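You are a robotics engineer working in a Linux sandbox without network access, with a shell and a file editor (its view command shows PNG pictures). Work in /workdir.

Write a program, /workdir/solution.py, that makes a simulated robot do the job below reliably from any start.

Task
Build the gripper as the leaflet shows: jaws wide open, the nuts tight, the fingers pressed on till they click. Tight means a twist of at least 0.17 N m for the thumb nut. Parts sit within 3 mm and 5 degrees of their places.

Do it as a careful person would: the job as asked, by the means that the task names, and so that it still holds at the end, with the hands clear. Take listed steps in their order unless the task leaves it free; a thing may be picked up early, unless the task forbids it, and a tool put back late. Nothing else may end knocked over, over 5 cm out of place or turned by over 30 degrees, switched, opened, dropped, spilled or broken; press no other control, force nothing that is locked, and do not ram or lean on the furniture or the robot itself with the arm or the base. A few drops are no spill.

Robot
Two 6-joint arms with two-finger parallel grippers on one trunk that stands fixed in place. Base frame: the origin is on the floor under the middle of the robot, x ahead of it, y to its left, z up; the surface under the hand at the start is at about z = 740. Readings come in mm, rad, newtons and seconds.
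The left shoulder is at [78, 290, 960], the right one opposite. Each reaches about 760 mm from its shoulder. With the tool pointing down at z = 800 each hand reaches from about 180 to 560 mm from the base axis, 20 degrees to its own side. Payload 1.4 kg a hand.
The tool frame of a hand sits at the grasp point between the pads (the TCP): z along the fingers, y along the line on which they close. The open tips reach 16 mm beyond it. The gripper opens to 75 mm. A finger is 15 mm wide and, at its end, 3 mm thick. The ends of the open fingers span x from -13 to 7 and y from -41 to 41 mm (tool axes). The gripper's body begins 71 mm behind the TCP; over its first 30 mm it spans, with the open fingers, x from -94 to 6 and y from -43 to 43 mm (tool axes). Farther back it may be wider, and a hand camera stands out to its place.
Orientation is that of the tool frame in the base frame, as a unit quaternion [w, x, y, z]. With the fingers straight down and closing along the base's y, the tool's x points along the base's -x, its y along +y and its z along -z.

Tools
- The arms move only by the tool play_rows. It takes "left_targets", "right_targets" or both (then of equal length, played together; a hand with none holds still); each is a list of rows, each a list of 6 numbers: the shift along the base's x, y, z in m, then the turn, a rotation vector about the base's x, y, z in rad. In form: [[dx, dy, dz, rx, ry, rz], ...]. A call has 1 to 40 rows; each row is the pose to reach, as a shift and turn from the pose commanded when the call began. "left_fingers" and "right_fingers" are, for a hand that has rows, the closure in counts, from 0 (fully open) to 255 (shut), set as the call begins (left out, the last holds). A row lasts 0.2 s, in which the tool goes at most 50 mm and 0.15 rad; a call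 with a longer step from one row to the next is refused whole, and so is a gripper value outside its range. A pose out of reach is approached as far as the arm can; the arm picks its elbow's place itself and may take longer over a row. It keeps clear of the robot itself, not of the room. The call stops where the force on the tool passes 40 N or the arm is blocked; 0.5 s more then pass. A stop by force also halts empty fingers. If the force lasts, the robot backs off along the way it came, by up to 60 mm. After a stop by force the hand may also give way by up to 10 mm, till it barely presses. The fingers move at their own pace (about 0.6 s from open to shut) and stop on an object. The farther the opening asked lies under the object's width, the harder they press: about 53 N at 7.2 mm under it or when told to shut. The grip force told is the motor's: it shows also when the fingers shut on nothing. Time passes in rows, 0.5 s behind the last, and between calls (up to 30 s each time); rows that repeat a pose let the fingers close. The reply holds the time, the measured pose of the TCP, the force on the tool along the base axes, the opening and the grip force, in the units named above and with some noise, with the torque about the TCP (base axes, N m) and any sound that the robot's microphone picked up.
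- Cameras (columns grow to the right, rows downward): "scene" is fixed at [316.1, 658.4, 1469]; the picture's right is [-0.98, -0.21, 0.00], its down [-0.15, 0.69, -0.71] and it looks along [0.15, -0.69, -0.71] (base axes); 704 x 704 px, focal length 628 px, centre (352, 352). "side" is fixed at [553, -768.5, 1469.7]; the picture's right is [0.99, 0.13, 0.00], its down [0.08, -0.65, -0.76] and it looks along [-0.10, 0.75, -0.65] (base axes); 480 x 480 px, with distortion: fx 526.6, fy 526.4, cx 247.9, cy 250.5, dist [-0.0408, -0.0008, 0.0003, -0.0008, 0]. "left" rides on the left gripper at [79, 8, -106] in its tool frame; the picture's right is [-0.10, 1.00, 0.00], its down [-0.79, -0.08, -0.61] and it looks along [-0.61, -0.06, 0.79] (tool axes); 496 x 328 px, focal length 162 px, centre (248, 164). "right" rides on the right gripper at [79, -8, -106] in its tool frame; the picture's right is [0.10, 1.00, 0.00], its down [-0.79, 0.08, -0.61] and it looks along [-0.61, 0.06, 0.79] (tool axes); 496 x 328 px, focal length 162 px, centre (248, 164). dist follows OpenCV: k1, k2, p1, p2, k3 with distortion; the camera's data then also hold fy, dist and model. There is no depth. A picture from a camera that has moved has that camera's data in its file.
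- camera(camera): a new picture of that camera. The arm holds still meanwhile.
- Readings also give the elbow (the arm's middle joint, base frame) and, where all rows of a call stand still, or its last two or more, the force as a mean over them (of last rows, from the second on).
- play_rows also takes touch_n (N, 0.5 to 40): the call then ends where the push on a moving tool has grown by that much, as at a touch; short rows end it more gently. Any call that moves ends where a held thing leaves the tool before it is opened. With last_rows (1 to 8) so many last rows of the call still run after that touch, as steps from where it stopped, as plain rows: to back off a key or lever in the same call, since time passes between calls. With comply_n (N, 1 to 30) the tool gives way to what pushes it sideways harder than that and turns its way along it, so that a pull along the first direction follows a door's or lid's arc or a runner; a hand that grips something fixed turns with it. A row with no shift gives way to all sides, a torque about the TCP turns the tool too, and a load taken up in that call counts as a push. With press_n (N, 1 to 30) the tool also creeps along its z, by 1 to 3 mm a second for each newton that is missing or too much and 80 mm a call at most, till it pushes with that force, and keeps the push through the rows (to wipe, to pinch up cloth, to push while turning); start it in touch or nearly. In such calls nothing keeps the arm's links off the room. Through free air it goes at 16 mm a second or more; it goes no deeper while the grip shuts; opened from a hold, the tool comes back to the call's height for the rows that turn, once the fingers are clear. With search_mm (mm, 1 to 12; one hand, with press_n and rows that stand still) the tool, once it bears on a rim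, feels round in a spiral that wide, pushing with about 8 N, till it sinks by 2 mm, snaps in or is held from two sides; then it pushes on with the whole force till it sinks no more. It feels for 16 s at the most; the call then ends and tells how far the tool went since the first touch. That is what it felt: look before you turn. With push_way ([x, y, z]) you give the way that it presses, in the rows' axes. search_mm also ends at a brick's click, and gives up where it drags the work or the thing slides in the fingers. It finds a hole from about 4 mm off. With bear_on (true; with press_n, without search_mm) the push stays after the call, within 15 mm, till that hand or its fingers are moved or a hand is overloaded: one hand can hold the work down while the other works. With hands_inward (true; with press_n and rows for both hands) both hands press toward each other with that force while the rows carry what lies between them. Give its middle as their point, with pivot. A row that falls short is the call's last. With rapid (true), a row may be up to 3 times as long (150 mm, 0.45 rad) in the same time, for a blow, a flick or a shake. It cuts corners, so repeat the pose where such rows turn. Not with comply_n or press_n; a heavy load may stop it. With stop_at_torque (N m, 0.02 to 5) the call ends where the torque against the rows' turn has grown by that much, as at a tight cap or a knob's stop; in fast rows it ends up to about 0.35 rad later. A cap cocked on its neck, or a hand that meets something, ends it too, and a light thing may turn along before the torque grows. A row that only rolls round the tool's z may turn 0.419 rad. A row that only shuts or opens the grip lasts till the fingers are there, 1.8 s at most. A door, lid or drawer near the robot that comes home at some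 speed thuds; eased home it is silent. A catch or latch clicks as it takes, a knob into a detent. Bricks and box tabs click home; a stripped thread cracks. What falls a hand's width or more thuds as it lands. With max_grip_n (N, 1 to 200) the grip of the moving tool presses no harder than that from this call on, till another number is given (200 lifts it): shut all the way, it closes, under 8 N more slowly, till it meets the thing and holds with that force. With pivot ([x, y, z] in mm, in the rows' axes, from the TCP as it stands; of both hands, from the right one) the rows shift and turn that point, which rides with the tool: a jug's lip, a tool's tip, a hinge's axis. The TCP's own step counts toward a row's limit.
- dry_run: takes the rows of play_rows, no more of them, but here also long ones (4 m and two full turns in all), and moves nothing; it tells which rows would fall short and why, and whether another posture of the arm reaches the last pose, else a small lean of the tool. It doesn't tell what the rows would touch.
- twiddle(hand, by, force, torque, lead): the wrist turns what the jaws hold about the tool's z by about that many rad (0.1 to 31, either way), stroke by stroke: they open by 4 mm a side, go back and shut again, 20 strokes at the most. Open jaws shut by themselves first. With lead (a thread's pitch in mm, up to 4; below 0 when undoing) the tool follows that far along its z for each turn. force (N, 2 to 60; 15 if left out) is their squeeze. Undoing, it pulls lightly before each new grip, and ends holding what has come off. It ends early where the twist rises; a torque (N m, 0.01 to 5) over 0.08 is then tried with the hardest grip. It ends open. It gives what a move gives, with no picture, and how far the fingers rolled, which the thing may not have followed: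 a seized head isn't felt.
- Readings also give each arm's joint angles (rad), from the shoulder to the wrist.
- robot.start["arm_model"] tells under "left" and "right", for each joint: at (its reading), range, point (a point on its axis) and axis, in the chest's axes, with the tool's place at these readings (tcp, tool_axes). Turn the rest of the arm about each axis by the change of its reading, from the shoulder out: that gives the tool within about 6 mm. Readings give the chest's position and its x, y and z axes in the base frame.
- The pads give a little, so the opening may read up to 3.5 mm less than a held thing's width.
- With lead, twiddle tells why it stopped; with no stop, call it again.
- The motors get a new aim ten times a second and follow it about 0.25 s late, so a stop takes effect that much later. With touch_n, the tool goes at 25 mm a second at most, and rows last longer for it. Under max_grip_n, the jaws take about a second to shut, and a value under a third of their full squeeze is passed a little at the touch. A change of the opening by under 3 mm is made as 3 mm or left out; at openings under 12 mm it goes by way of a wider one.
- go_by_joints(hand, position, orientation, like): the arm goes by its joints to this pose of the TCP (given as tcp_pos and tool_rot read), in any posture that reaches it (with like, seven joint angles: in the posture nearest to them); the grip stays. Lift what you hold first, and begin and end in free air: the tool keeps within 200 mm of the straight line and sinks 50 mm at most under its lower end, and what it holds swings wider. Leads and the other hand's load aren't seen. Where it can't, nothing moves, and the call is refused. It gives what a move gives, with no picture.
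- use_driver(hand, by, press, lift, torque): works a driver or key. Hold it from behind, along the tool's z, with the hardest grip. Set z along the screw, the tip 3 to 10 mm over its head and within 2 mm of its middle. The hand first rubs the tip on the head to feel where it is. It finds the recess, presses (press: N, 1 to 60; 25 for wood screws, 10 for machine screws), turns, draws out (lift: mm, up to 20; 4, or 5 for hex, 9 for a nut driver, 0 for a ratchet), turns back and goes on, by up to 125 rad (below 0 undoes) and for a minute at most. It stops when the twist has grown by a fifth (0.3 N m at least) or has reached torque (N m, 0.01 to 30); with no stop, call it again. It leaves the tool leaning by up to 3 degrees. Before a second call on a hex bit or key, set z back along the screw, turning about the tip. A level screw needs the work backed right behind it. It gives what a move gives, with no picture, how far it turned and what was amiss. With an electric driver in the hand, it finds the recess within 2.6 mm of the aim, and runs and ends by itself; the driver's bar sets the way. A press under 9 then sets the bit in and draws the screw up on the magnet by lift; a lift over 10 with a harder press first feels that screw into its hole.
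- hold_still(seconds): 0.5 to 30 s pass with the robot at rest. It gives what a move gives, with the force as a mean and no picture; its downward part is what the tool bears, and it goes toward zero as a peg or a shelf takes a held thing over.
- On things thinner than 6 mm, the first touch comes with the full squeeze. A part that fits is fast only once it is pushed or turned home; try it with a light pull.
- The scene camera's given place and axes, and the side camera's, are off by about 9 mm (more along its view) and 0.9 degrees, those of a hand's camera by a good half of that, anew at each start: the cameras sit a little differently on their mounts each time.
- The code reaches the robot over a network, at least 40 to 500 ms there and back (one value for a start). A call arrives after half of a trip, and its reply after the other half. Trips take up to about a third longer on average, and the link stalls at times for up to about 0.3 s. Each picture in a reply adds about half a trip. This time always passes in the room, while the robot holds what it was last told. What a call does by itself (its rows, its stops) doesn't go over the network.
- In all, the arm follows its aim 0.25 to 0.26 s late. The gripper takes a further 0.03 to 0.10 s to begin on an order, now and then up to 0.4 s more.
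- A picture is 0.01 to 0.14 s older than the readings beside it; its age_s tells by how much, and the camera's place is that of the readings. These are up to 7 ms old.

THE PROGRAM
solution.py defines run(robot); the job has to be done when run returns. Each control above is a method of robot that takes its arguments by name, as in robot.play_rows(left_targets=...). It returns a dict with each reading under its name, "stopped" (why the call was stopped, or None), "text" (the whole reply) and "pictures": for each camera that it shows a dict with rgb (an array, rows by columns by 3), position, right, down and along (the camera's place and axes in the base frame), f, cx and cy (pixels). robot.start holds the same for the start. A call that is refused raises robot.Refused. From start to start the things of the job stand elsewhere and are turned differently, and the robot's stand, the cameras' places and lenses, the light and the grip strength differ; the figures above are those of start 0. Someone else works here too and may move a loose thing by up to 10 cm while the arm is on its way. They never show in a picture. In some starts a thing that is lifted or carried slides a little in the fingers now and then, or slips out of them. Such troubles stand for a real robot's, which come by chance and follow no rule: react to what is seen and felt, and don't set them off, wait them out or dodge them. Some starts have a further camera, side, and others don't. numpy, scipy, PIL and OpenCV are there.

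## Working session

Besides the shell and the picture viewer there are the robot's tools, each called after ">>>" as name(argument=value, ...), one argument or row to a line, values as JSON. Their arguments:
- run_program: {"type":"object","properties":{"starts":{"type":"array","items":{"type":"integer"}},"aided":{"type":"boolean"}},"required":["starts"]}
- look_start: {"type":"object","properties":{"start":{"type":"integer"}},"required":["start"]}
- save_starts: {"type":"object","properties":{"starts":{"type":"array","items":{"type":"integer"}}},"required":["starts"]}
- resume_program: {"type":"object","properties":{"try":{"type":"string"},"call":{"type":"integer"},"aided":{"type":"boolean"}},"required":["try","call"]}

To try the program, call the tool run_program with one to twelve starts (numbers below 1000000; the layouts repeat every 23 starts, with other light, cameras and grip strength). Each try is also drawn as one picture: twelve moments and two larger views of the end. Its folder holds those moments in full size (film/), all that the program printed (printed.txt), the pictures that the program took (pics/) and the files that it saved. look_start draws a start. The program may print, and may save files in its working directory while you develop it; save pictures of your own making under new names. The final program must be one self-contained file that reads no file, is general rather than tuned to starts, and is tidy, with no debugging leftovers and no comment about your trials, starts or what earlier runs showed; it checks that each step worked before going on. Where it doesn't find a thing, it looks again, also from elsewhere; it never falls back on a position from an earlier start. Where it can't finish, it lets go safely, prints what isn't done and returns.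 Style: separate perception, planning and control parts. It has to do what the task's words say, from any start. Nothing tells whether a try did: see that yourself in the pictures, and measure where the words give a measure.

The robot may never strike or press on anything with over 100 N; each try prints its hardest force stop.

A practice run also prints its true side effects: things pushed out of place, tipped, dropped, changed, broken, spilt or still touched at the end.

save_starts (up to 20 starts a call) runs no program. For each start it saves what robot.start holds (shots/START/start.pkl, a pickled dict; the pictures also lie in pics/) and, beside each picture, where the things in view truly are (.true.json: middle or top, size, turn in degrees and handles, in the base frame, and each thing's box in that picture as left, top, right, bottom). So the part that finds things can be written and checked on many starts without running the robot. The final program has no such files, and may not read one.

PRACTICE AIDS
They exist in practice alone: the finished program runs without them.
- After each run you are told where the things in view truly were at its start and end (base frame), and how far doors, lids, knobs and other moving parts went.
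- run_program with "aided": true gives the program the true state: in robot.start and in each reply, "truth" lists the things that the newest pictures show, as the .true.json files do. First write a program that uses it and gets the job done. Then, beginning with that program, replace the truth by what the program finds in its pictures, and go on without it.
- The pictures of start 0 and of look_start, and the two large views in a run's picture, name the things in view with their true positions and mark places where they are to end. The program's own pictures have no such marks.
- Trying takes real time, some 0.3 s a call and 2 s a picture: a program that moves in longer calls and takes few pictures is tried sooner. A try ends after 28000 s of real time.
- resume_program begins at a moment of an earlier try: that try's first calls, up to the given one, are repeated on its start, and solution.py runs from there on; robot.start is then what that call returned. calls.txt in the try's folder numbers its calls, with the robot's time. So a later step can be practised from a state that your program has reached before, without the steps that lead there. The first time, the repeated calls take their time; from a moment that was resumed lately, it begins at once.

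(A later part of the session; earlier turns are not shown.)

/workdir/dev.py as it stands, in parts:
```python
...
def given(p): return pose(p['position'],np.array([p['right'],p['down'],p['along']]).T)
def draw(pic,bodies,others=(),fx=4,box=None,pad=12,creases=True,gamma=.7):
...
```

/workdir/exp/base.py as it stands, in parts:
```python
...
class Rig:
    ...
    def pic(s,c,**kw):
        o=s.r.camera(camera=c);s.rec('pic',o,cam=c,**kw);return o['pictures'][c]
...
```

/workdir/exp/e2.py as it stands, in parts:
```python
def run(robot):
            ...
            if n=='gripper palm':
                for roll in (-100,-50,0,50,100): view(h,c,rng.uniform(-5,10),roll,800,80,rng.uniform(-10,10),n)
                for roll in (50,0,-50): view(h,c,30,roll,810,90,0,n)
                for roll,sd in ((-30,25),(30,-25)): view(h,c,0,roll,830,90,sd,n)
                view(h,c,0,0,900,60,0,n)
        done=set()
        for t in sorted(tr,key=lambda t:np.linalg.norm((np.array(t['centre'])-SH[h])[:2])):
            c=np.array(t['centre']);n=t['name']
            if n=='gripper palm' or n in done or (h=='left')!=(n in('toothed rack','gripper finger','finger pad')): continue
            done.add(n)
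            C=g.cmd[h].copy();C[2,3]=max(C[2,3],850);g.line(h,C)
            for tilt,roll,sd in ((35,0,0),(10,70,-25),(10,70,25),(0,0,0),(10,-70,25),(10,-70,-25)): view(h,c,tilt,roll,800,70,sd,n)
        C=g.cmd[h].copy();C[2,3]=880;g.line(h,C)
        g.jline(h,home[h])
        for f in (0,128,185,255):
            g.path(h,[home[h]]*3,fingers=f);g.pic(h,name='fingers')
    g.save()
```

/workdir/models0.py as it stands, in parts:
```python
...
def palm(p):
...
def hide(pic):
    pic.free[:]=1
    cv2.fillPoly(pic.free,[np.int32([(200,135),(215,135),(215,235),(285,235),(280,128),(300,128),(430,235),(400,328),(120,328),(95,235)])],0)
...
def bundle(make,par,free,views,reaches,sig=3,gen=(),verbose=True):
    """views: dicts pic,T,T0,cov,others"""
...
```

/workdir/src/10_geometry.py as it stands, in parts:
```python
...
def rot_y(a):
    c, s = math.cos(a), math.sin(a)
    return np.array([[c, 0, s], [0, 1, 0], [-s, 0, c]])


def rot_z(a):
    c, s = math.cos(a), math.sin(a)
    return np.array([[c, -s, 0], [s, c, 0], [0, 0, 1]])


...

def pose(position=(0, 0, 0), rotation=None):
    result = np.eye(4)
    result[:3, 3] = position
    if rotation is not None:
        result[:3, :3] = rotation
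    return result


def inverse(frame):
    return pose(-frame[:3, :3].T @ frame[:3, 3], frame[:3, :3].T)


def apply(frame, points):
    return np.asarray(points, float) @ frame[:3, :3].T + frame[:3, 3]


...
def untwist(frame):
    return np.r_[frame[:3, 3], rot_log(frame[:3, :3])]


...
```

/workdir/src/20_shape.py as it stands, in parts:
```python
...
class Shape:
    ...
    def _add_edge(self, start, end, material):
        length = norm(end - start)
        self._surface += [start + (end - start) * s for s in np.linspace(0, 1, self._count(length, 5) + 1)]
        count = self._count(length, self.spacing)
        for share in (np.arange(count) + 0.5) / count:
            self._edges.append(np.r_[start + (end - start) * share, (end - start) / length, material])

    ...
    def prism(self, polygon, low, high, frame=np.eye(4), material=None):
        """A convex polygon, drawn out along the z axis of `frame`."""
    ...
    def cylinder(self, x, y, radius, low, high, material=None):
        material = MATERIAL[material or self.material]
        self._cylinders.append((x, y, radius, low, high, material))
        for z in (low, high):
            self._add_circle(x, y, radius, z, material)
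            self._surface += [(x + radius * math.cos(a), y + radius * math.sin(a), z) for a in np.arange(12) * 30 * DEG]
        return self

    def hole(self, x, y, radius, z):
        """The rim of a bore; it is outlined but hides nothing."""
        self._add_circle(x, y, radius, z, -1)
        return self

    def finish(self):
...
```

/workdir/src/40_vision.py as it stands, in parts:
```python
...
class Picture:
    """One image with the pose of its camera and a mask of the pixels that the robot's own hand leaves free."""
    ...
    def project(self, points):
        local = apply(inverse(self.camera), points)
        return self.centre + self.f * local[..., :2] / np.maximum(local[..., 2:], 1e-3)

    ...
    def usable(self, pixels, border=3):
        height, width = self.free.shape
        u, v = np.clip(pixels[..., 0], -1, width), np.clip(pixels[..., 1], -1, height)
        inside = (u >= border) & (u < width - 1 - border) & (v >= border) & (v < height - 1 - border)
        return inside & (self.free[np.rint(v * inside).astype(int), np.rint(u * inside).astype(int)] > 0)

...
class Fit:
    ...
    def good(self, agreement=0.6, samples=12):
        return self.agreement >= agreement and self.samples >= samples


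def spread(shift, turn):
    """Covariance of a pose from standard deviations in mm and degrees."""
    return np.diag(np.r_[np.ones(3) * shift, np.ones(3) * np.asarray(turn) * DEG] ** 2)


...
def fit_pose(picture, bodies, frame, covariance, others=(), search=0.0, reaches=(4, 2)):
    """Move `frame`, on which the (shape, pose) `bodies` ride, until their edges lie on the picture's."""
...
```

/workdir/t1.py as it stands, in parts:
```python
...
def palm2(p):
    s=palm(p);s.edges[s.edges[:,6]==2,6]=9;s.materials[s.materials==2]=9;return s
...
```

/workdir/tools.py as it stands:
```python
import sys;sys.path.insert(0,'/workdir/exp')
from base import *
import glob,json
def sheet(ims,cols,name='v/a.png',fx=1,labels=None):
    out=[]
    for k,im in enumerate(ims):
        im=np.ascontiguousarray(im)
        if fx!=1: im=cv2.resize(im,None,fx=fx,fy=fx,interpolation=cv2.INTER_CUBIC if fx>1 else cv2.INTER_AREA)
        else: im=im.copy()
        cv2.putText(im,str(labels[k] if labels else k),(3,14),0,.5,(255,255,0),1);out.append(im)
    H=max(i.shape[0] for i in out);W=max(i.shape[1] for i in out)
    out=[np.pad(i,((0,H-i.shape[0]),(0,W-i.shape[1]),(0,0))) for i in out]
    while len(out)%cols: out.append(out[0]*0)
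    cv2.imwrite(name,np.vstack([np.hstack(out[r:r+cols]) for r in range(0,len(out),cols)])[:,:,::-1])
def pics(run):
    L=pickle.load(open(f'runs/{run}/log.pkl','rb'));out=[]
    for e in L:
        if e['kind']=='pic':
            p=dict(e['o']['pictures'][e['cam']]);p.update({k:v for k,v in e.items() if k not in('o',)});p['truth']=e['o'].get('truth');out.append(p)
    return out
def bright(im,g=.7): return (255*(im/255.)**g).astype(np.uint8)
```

View /workdir/v/a.png

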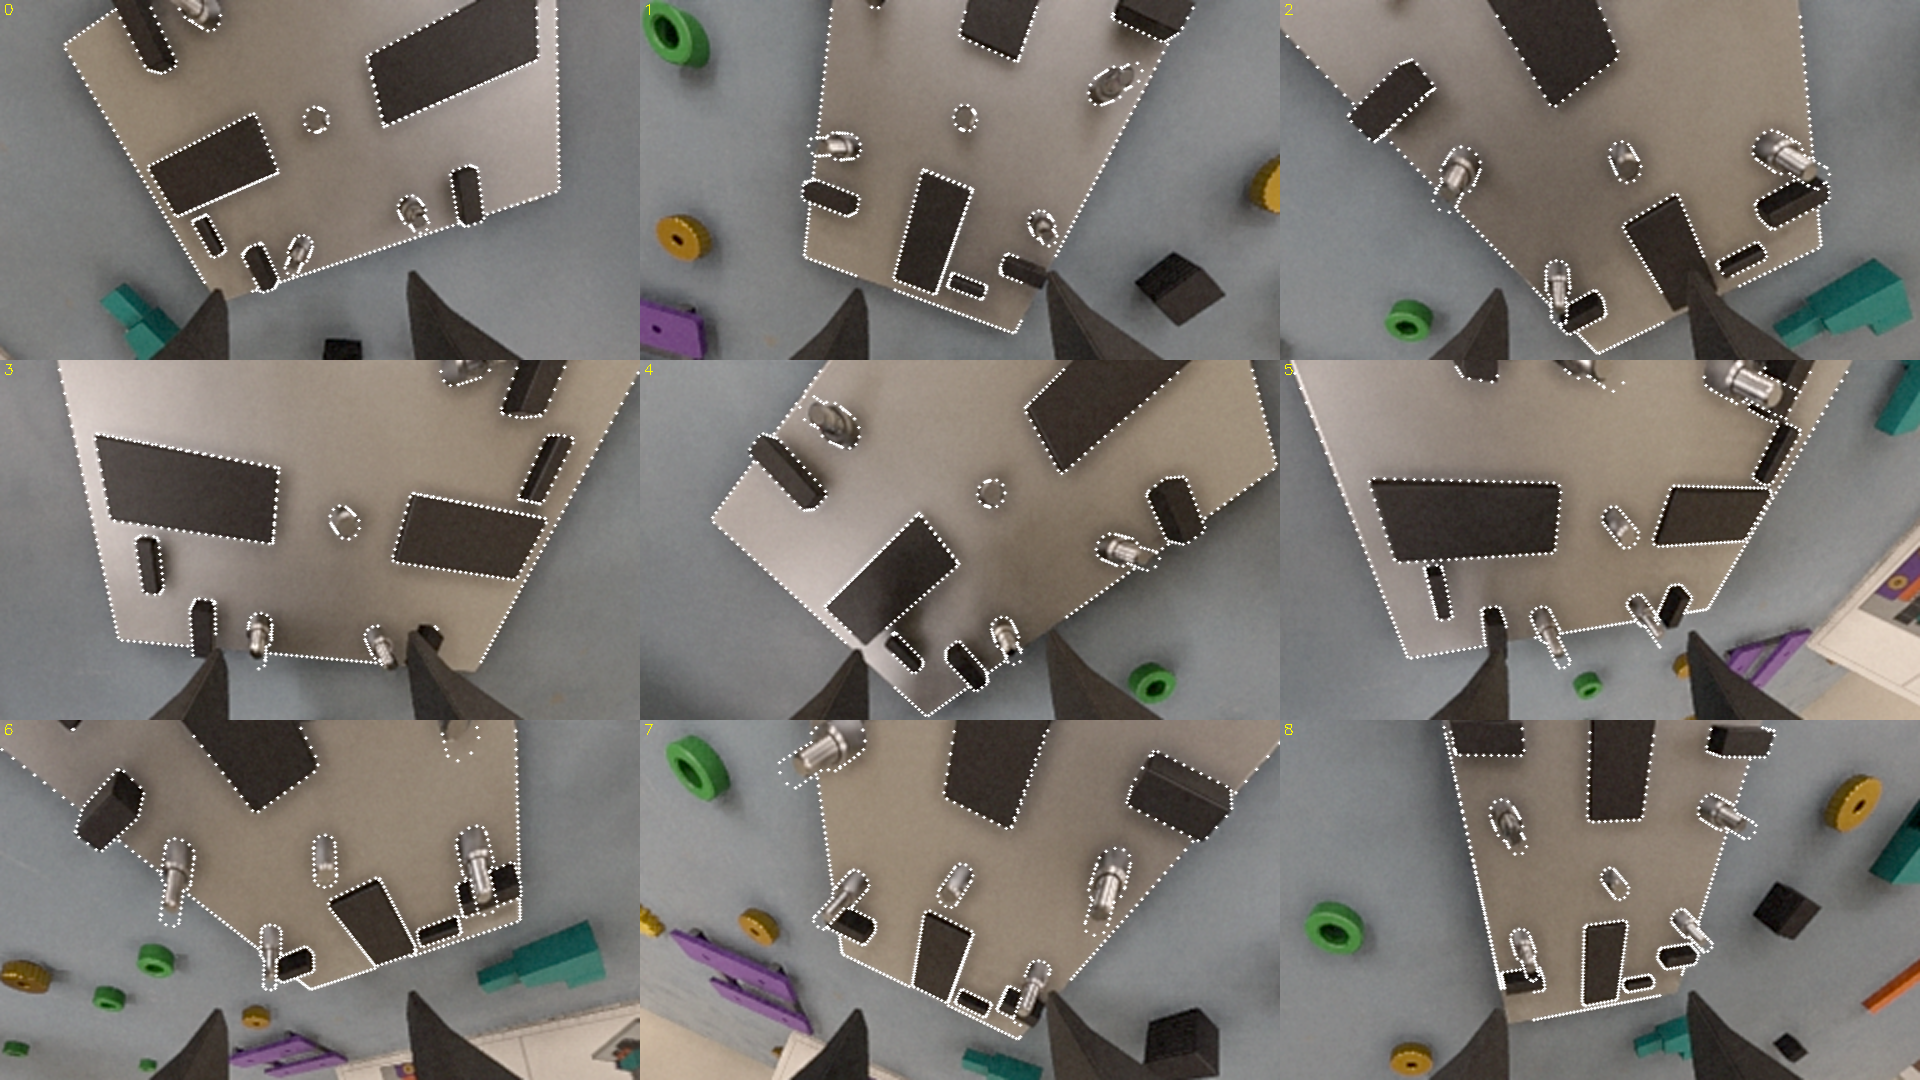

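```bash
cd /workdir; cat > t2.py <<'E'
from models0 import *
V,par=pickle.load(open('v/palm.pkl','rb'))
def palm3(p):
    s=Shape('dark',2.0);Z=12
    s.box(-p['hx'],p['hx'],-p['hy'],p['hy'],p['b'],Z,material='teal')
    s.cylinder(0,0,p['pr'],Z,p['ph'],'purple')
    for k in (0,np.pi):
        F=pose(rotation=rot_z(k))
        s.box(52-p['rl'],52+p['rl'],-p['rw'],p['rw'],Z,p['rh'],frame=F)
        s.box(p['s0'],p['s1'],p['sy0'],p['sy1'],Z,p['sh'],frame=F)
        s.box(50-p['kw'],50+p['kw'],p['ky0'],p['ky1'],Z,p['kh'],frame=F)
        s.box(-50-p['kw'],-50+p['kw'],p['ky0'],p['ky1'],Z,p['kh'],frame=F)
    for x in (-1,1):
        for y in (-1,1):
            s.cylinder(x*p['x'],y*p['y'],p['R'],Z,p['H'],'purple');s.cylinder(x*p['x'],y*p['y'],p['r'],p['H'],p['h'],'purple')
    return s.finish()
P=dict(hx=87.3,hy=61.5,b=0,pr=3.5,ph=25,rl=27.8,rw=11.9,rh=15.8,s0=66.1,s1=71.8,sy0=16.2,sy1=35.7,sh=19.1,kw=3.85,ky0=38.3,ky1=59.9,kh=23.9,x=27,y=46.5,R=4.5,H=24,r=3,h=40)
for v in V: v['T']=v['T']@pose((0,0,-4))
P=bundle(palm3,P,[k for k in P if k not in('b',)],V,(3,2.5,2.5,2.5),gen=('teal','purple'))
pickle.dump((V,P),open('v/palm2.pkl','wb'))
S=palm3(P);ims=[]
for k in (5,6,7,22):
    for x,y in ((27,46.5),(-27,46.5),(27,-46.5),(-27,-46.5),(0,0)):
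        u=V[k]['pic'].project(apply(V[k]['T'],[x,y,25])).astype(int)
        if 22<u[1]<130: ims.append(draw(V[k]['pic'],[(S,V[k]['T'])],fx=7,box=(u[0]-22,u[1]-22,u[0]+22,u[1]+22),creases=False))
Q=[p for p in pics('005_start12') if p['name']=='finger pad']
for k in (0,2):
    p=Q[k];pic=Picture(p,given(p));hide(pic);T=pose((405,88,740),rot_z(177*DEG))
    f=fit_pose(pic,[(S,np.eye(4))],T,spread(10,2),search=25,reaches=(8,4,2));b=(100,10,144,54) if k==0 else (130,105,174,149)
    u=pic.project(apply(f.pose,[(-88,-62,6),(88,-62,6)]));u=u[1 if k else 0].astype(int);print(u,f.agreement)
    ims.append(draw(pic,[(S,f.pose)],fx=7,box=(u[0]-22,u[1]-22,u[0]+22,u[1]+22),creases=False))
sheet(ims,6)
E
python3 t2.py
```

```text
3 agree 0.92 med 0.180; 2.5 agree 0.93 med 0.162; 2.5 agree 0.93 med 0.160; 2.5 agree 0.93 med 0.161; 
{'hx': 87.21, 'hy': 61.47, 'b': 0.0, 'pr': 3.99, 'ph': 25.39, 'rl': 27.77, 'rw': 11.9, 'rh': 15.79, 's0': 65.98, 's1': 71.67, 'sy0': 16.26, 'sy1': 35.66, 'sh': 19.02, 'kw': 3.84, 'ky0': 38.28, 'ky1': 59.82, 'kh': 23.84, 'x': 27.06, 'y': 46.44, 'R': 4.96, 'H': 23.03, 'r': 2.85, 'h': 37.75}
sd {'hx': 0.02, 'hy': 0.02, 'pr': 0.02, 'ph': 0.11, 'rl': 0.02, 'rw': 0.01, 'rh': 0.04, 's0': 0.03, 's1': 0.04, 'sy0': 0.05, 'sy1': 0.04, 'sh': 0.07, 'kw': 0.01, 'ky0': 0.02, 'ky1': 0.03, 'kh': 0.04, 'x': 0.01, 'y': 0.02, 'R': 0.01, 'H': 0.08, 'r': 0.02, 'h': 0.07}
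[201 120] 0.39172749391727496
[112 124] 0.4415841584158416
```

View /workdir/v/a.png

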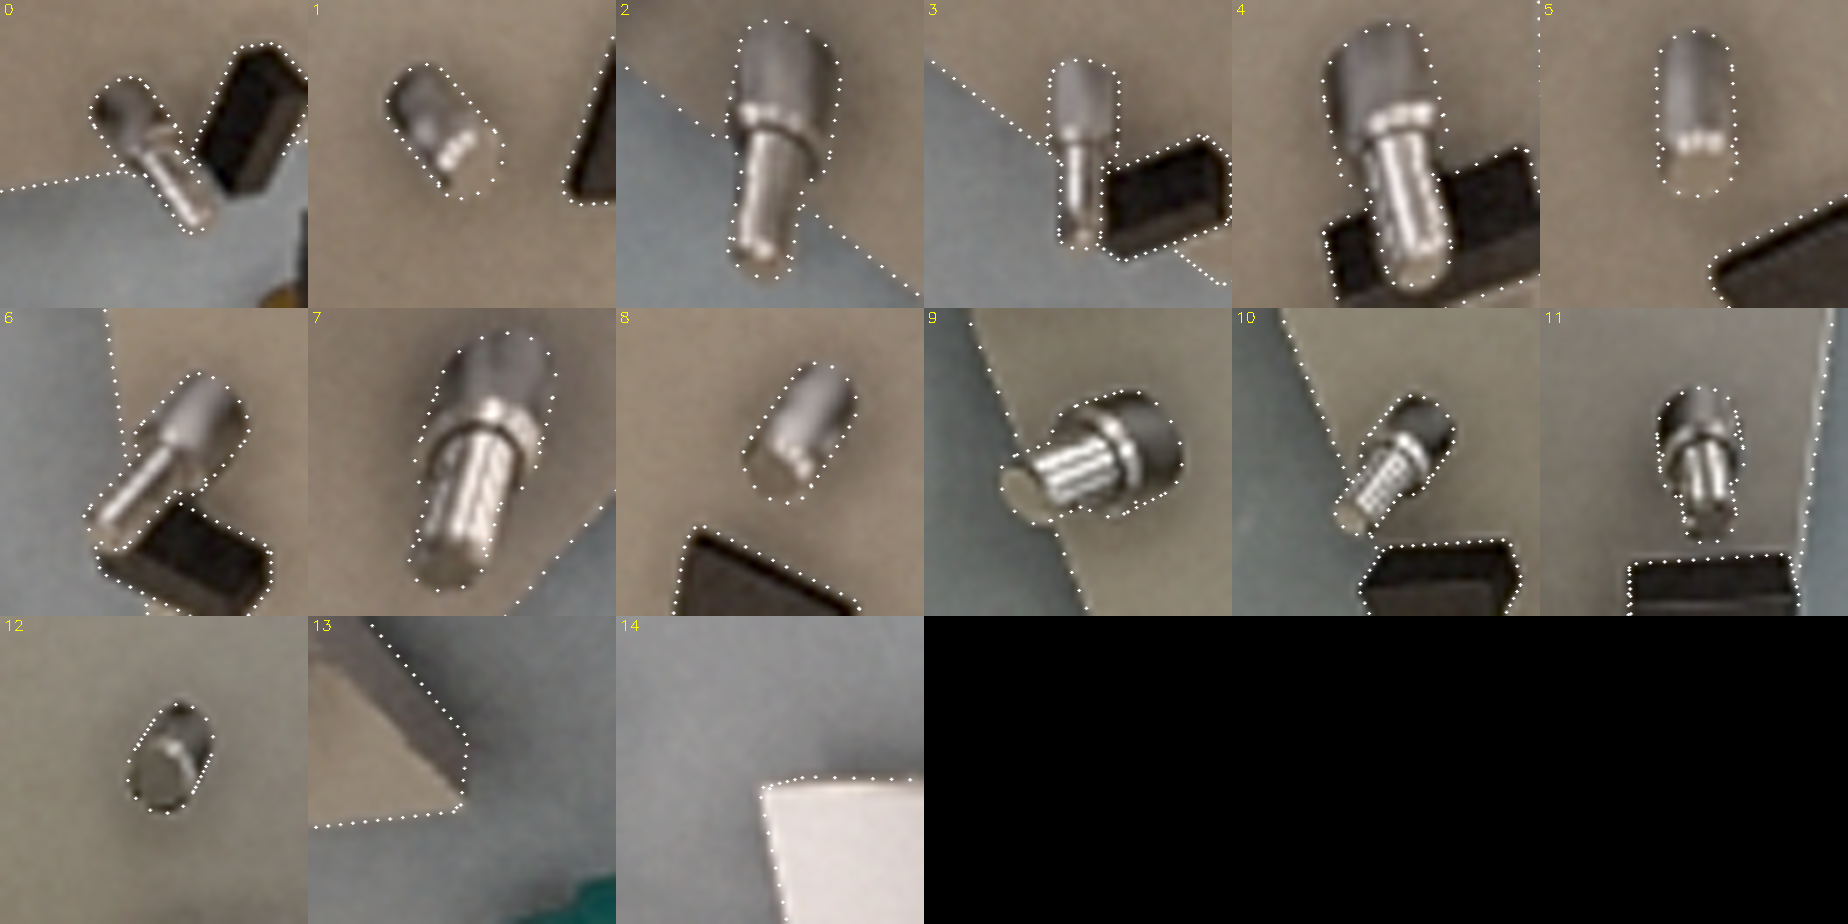

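```bash
cd /workdir; sed -n '1,16p' t2.py > t3.py; cat >> t3.py <<'E'
V,P=pickle.load(open('v/palm2.pkl','rb'))
def dark(p):
    s=palm3(p);s.edges[s.edges[:,6]>4,6]=1;s.materials[s.materials>4]=1;s.cylinders[:,5]=1;return s
S=dark(P);W=[]
Q=[p for r in ('005_start12','005_start5') for p in pics(r) if p['name']!='gripper palm']
for p in Q:
    t=[t for t in p['truth'] if t['name']=='gripper palm']
    if not t: continue
    t=t[0];pic=Picture(p,given(p));hide(pic);T=pose(t['centre'][:2]+[740],rot_z(t['yaw']*DEG))
    f=fit_pose(pic,[(S,np.eye(4))],T,spread(10,2),search=25,reaches=(8,4,2))
    if f.good(.8,100): W.append(dict(pic=pic,T=f.pose,T0=T,cov=spread(15,4)))
print(len(W));P['b']=-1
bundle(palm3,P,['b'],W,(3,2.5,2.5),gen=('teal','purple'))
W=[]
for i in range(25):
    s=pickle.load(open(f'shots/{i}/start.pkl','rb'));p=s['pictures']['scene']
    t=json.load(open(f'shots/{i}/pics/000_scene.true.json'))['things'][0]
    pic=Picture(p,given(p));T=pose(t['centre'][:2]+[740],rot_z(t['yaw']*DEG))
    f=fit_pose(pic,[(S,np.eye(4))],T,spread(15,1),search=30,reaches=(4,4,2))
    print(i,untwist(inverse(T)@f.pose)*[1,1,1,57,57,57],round(f.agreement,2),end=' | ')
    if f.good(.8,100): W.append(dict(pic=pic,T=f.pose,T0=T,cov=spread(15,1)))
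bundle(palm3,P,['b'],W,(3,2.5,2.5),gen=('teal','purple'))
E
python3 t3.py; python3 -c "
from tools import *
P=pics('005_start5');Q=pics('005_start12')
sheet([bright(p['rgb'][:170,100:400]) for p in P if p['name'] not in ('gripper palm','fingers')],6,labels=[k for k,p in enumerate(P) if p['name'] not in ('gripper palm','fingers')])
"
```

```text
31
3 agree 0.86 med 0.252; 2.5 agree 0.86 med 0.242; 2.5 agree 0.86 med 0.242; 
{'hx': 87.21, 'hy': 61.47, 'b': 1.41, 'pr': 3.99, 'ph': 25.39, 'rl': 27.77, 'rw': 11.9, 'rh': 15.79, 's0': 65.98, 's1': 71.67, 'sy0': 16.26, 'sy1': 35.66, 'sh': 19.02, 'kw': 3.84, 'ky0': 38.28, 'ky1': 59.82, 'kh': 23.84, 'x': 27.06, 'y': 46.44, 'R': 4.96, 'H': 23.03, 'r': 2.85, 'h': 37.75}
sd {'b': 0.05}
0 [-0.448 -4.739 -6.287  0.338  0.085  0.481] 0.98 | 1 [ 14.638 -12.824 -14.245   0.293  -0.123   0.525] 0.81 | 2 [ 12.007  -1.803 -14.066  -0.365  -0.055   0.547] 0.96 | 3 [-13.164  -8.163  -2.375  -0.099   0.669   0.324] 0.91 | 4 [-15.318  10.505   6.785   0.256   0.271  -0.049] 0.99 | 5 [ 12.218   3.701 -11.559  -0.179  -0.67   -0.618] 0.96 | 6 [  0.289 -21.455  -2.498  -0.353  -0.387   0.29 ] 0.99 | 7 [-1.705  0.498 -9.086  0.375  0.232 -0.189] 0.99 | 8 [  4.018 -14.86  -15.534  -0.314  -0.462   0.417] 0.97 | 9 [  9.938   9.3   -14.071  -0.326  -0.191   0.08 ] 1.0 | 10 [-20.251   7.884  -9.799  -0.322   0.142  -0.812] 0.97 | 11 [ 16.619   3.771 -11.435  -0.242  -0.739  -0.226] 0.97 | 12 [ 8.837  2.644  6.917  0.234 -0.493 -0.243] 0.98 | 13 [ -6.418 -12.601   6.014  -0.497   0.206   1.091] 0.99 | 14 [-12.987  -0.066   9.083   0.161   0.027   0.234] 0.99 | 15 [-7.219 -3.648  3.707  0.059  0.723  1.228] 1.0 | 16 [-3.415  2.608 15.158 -0.164 -0.755  0.405] 0.95 | 17 [ -4.77    6.557 -14.175   0.605   0.318  -0.594] 0.93 | 18 [-11.662  15.087  -7.182   0.409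   0.523   0.411] 0.97 | 19 [-17.11    8.197  13.277   0.071   0.765  -0.321] 0.99 | 20 [-19.108  -6.386   6.961  -0.631   0.026  -0.459] 0.94 | 21 [  2.045 -21.557  -1.021  -0.757  -0.243  -0.238] 0.98 | 22 [-2.566 -3.079 10.924  0.269 -0.731 -1.082] 0.97 | 23 [-11.158  -1.831  -3.918   0.192   0.182  -0.108] 0.99 | 24 [-5.652 17.151  0.128 -0.06   0.525 -0.775] 0.74 | 3 agree 0.90 med 0.185; 2.5 agree 0.90 med 0.177; 2.5 agree 0.90 med 0.177; 
{'hx': 87.21, 'hy': 61.47, 'b': 1.51, 'pr': 3.99, 'ph': 25.39, 'rl': 27.77, 'rw': 11.9, 'rh': 15.79, 's0': 65.98, 's1': 71.67, 'sy0': 16.26, 'sy1': 35.66, 'sh': 19.02, 'kw': 3.84, 'ky0': 38.28, 'ky1': 59.82, 'kh': 23.84, 'x': 27.06, 'y': 46.44, 'R': 4.96, 'H': 23.03, 'r': 2.85, 'h': 37.75}
sd {'b': 0.06}
```

View /workdir/v/a.png

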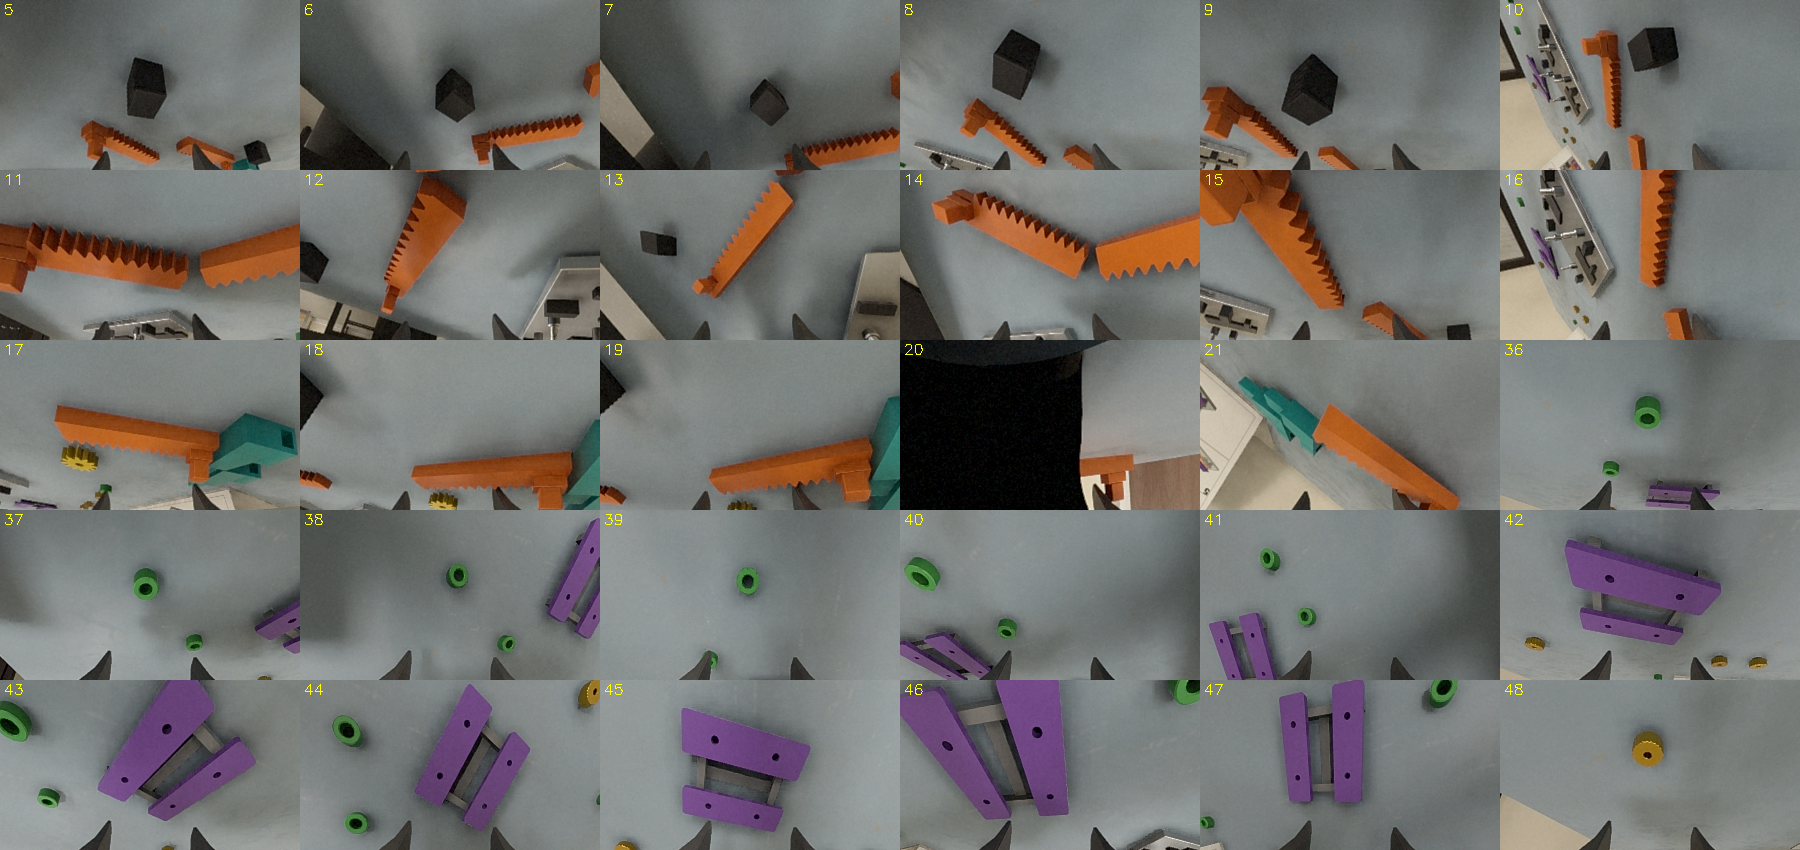

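```bash
cd /workdir; cat >> models0.py <<'E'
YZX=pose(rotation=np.array([[0,0,1],[1,0,0],[0,1,0.]]))
def rack(p):
    s=Shape('orange')
    s.box(-p['L'],p['L'],p['yb'],p['yr'],0,p['h'])
    s.box(-p['L'],p['bx'],p['yr'],p['by'],0,p['h'])
    s.box(p['px0'],p['px1'],p['py0'],p['py1'],p['h'],p['ph'])
    s.box(p['tx']-p['tw'],p['tx']+p['tw'],p['ty']-p['tv'],p['ty']+p['tv'],p['ph'],p['th'])
    for i in range(12):
        x=p['x0']+i*p['pitch']
        s.prism([(x-p['wb'],p['yr']),(x+p['wb'],p['yr']),(x+p['wt'],p['yt']),(x-p['wt'],p['yt'])],0,p['h'])
    return s.finish()
RACK=dict(L=56,yb=-12,yr=6.3,h=11,bx=-38,by=12,px0=-55,px1=-39,py0=-4,py1=12,ph=18,tx=-47,ty=4,tw=6,tv=6,th=35,x0=-34,pitch=7.854,wb=3,wt=.8,yt=12)
def finger(p):
    s=Shape('teal')
    s.box(-p['w'],p['w'],-21,p['y1'],0,p['h1'])
    s.box(-p['w2'],p['w2'],p['y1'],p['y2'],0,p['h2'])
    s.box(p['tx']-p['tw'],p['tx']+p['tw'],p['ty']-p['tv'],p['ty']+p['tv'],p['h2'],p['h'])
    a=[(-p['sw'],p['sy']-p['sv']),(p['sw'],p['sy']-p['sv']),(p['sw'],p['sy']+p['sv']),(-p['sw'],p['sy']+p['sv'])]
    for i in range(4): s._add_edge(np.r_[a[i-1],0],np.r_[a[i],0],-1)
    return s.finish()
FINGER=dict(w=10,w2=10,y1=-1,y2=21,h1=20,h2=42,tx=0,tw=6,ty=10,tv=7,h=61,sw=6,sv=6,sy=-11)
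def pad(p): return Shape('dark').box(-p['a'],p['a'],-p['b'],p['b'],0,p['h']).finish()
PAD=dict(a=10,b=12,h=27)
def keeper(p): 
    a,b,c=p['a'],p['b'],1.0
    return Shape('purple').prism([(a,b-c),(a-c,b),(c-a,b),(-a,b-c),(-a,c-b),(c-a,-b),(a-c,-b),(a,c-b)],0,p['h']).hole(p['x'],p['y'],p['r'],p['h']).hole(-p['x'],p['y'],p['r'],p['h']).finish()
def keeper(p): return Shape('purple').box(-p['a'],p['a'],-p['b'],p['b'],0,p['h']).hole(p['x'],p['y'],p['r'],p['h']).hole(-p['x'],p['y'],p['r'],p['h']).finish()
KEEPER=dict(a=54,b=15.5,h=6,x=27,y=0,r=3.3)
def wheel(p): return Shape('green').cylinder(0,0,p['R'],0,p['h']).hole(0,0,p['r'],p['h']).finish()
WHEEL=dict(R=10,h=12,r=5.4)
def nut(p): return Shape('yellow').cylinder(0,0,p['R'],p['h0'],p['h']).cylinder(0,0,p['R0'],0,p['h0']).hole(0,0,p['r'],p['h']).finish()
NUT=dict(R=12,h=14,h0=5,R0=6,r=3)
def pinion(p):
    s=Shape('yellow').cylinder(0,0,p['R0'],0,p['h']).hole(0,0,p['r'],p['h'])
    for i in range(12): s.prism([(p['R0']-.4,-p['wb']),(p['R'],-p['wt']),(p['R'],p['wt']),(p['R0']-.4,p['wb'])],0,p['h'],frame=pose(rotation=rot_z(i*np.pi/6)))
    return s.finish()
PINION=dict(R0=12,R=17.5,wb=2.3,wt=.8,h=12,r=4.2)
E
cat > t4.py <<'E'
from models0 import *
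Q=[p for r in ('005_start12','005_start5') for p in pics(r)]
PIC=[]
for p in Q: pic=Picture(p,given(p));hide(pic);PIC.append(pic)
def views(name,S,hyp,dmax=170,thr=.5):
    V=[]
    for p,pic in zip(Q,PIC):
        for t in p['truth']:
            if t['name']!=name or norm(t['centre']-p['position'])>dmax or not pic.usable(pic.project(np.array(t['centre'],float)),15): continue
            fs=[(fit_pose(pic,[(S,np.eye(4))],T,spread(10,(1.5,1.5,3)),search=25,reaches=(6,4,3)),T) for T in hyp(t)]
            f,T=max(fs,key=lambda a:a[0].agreement)
            if f.good(thr,25): V.append(dict(pic=pic,T=f.pose,T0=T,cov=spread(15,(2,2,5)),k=[a[0] for a in fs].index(f),d=norm(t['centre']-p['position'])))
    print(name,len(V),[v['k'] for v in V]);return sorted(V,key=lambda v:v['d'])
flat=lambda t:[pose(t['centre'][:2]+[t['foot_top_z'][0]],rot_z(t['yaw']*DEG))]
lying=lambda t:[pose(t['centre'],rot_z(t['yaw']*DEG+k*np.pi/2)@rot_y(s*np.pi/2))@pose((0,0,-30.5)) for k in range(4) for s in (1,-1)]
ims=[];out={}
for name,make,par,fixed,hyp,thr in [('toothed rack',rack,RACK,('L','yb'),flat,.35),('gripper finger',finger,FINGER,('w',),lying,.5),('finger pad',pad,PAD,('b',),flat,.6),('keeper strip',keeper,KEEPER,('a',),flat,.6),('guide wheel',wheel,WHEEL,('R',),flat,.6),('thumb nut',nut,NUT,('R',),flat,.6),('pinion',pinion,PINION,('R',),flat,.4)]:
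    if len(sys.argv)>1 and name.split()[-1] not in sys.argv: continue
    V=views(name,make(par),hyp,thr=thr)
    par=bundle(make,par,[k for k in par if k not in fixed],V,(5,4,3,3,2,2,2),verbose=False);print(np.array([v['agree'] for v in V]))
    pickle.dump(([{k:x for k,x in v.items() if k!='pic'}|{'i':PIC.index(v['pic'])} for v in V],par),open(f'v/{name}.pkl','wb'))
    ims+=[draw(v['pic'],[(make(par),v['T'])],fx=380,pad=6) for v in V[:5 if 'rack' not in name and 'gripper' not in name else 10]]
sheet(ims,5)
E
python3 t4.py rack finger | grep -v ^sd
```

```text
toothed rack 12 [0, 0, 0, 0, 0, 0, 0, 0, 0, 0, 0, 0]

{'L': 56.0, 'yb': -12.0, 'yr': 6.27, 'h': 11.77, 'bx': -40.88, 'by': 10.28, 'px0': -54.7, 'px1': -37.15, 'py0': -5.21, 'py1': 4.24, 'ph': 19.69, 'tx': -45.96, 'ty': -0.45, 'tw': 5.62, 'tv': 4.71, 'th': 34.3, 'x0': -34.07, 'pitch': 7.83, 'wb': 3.2, 'wt': 0.7, 'yt': 11.49}
[0.897 0.809 0.87  0.851 0.794 0.908 0.544 0.967 0.901 0.723 0.816 0.655]
gripper finger 0 []Traceback (most recent call last):
  File "/workdir/t4.py", line 20, in <module>
    par=bundle(make,par,[k for k in par if k not in fixed],V,(5,4,3,3,2,2,2),verbose=False);print(np.array([v['agree'] for v in V]))
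  File "/workdir/models0.py", line 56, in bundle
    res=np.concatenate(res)
ValueError: need at least one array to concatenate
```

View /workdir/v/a.png

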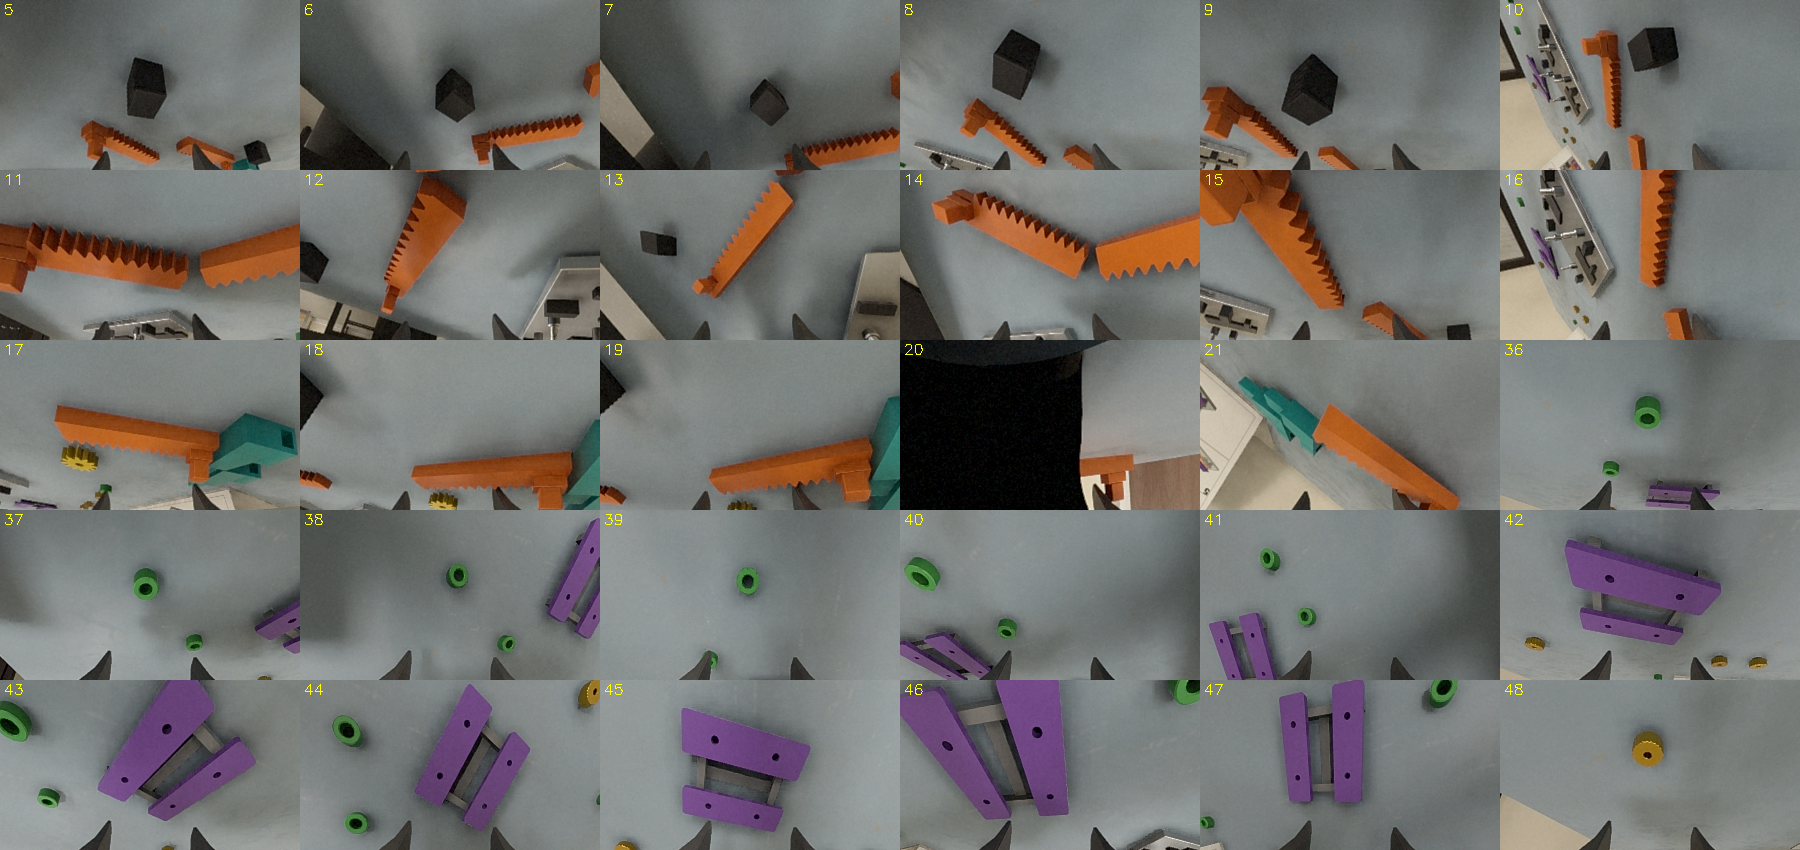

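```bash
cd /workdir; ls; wc -l src/*.py exp/*.py *.py; ls runs
```

```text
dev.py
exp
leaf.py
models0.py
pics
runs
shots
solution.py
src
start0
t1.py
t2.py
t3.py
t4.py
tools.py
truth.py
v
   95 src/10_geometry.py
  144 src/20_shape.py
  206 src/40_vision.py
   77 exp/base.py
   14 exp/e1.py
   36 exp/e2.py
   21 dev.py
   61 leaf.py
   96 models0.py
  113 solution.py
   19 t1.py
   32 t2.py
   38 t3.py
   23 t4.py
   21 tools.py
    7 truth.py
 1003 total
003_start0
004_start0
005_start11
005_start12
005_start5
```

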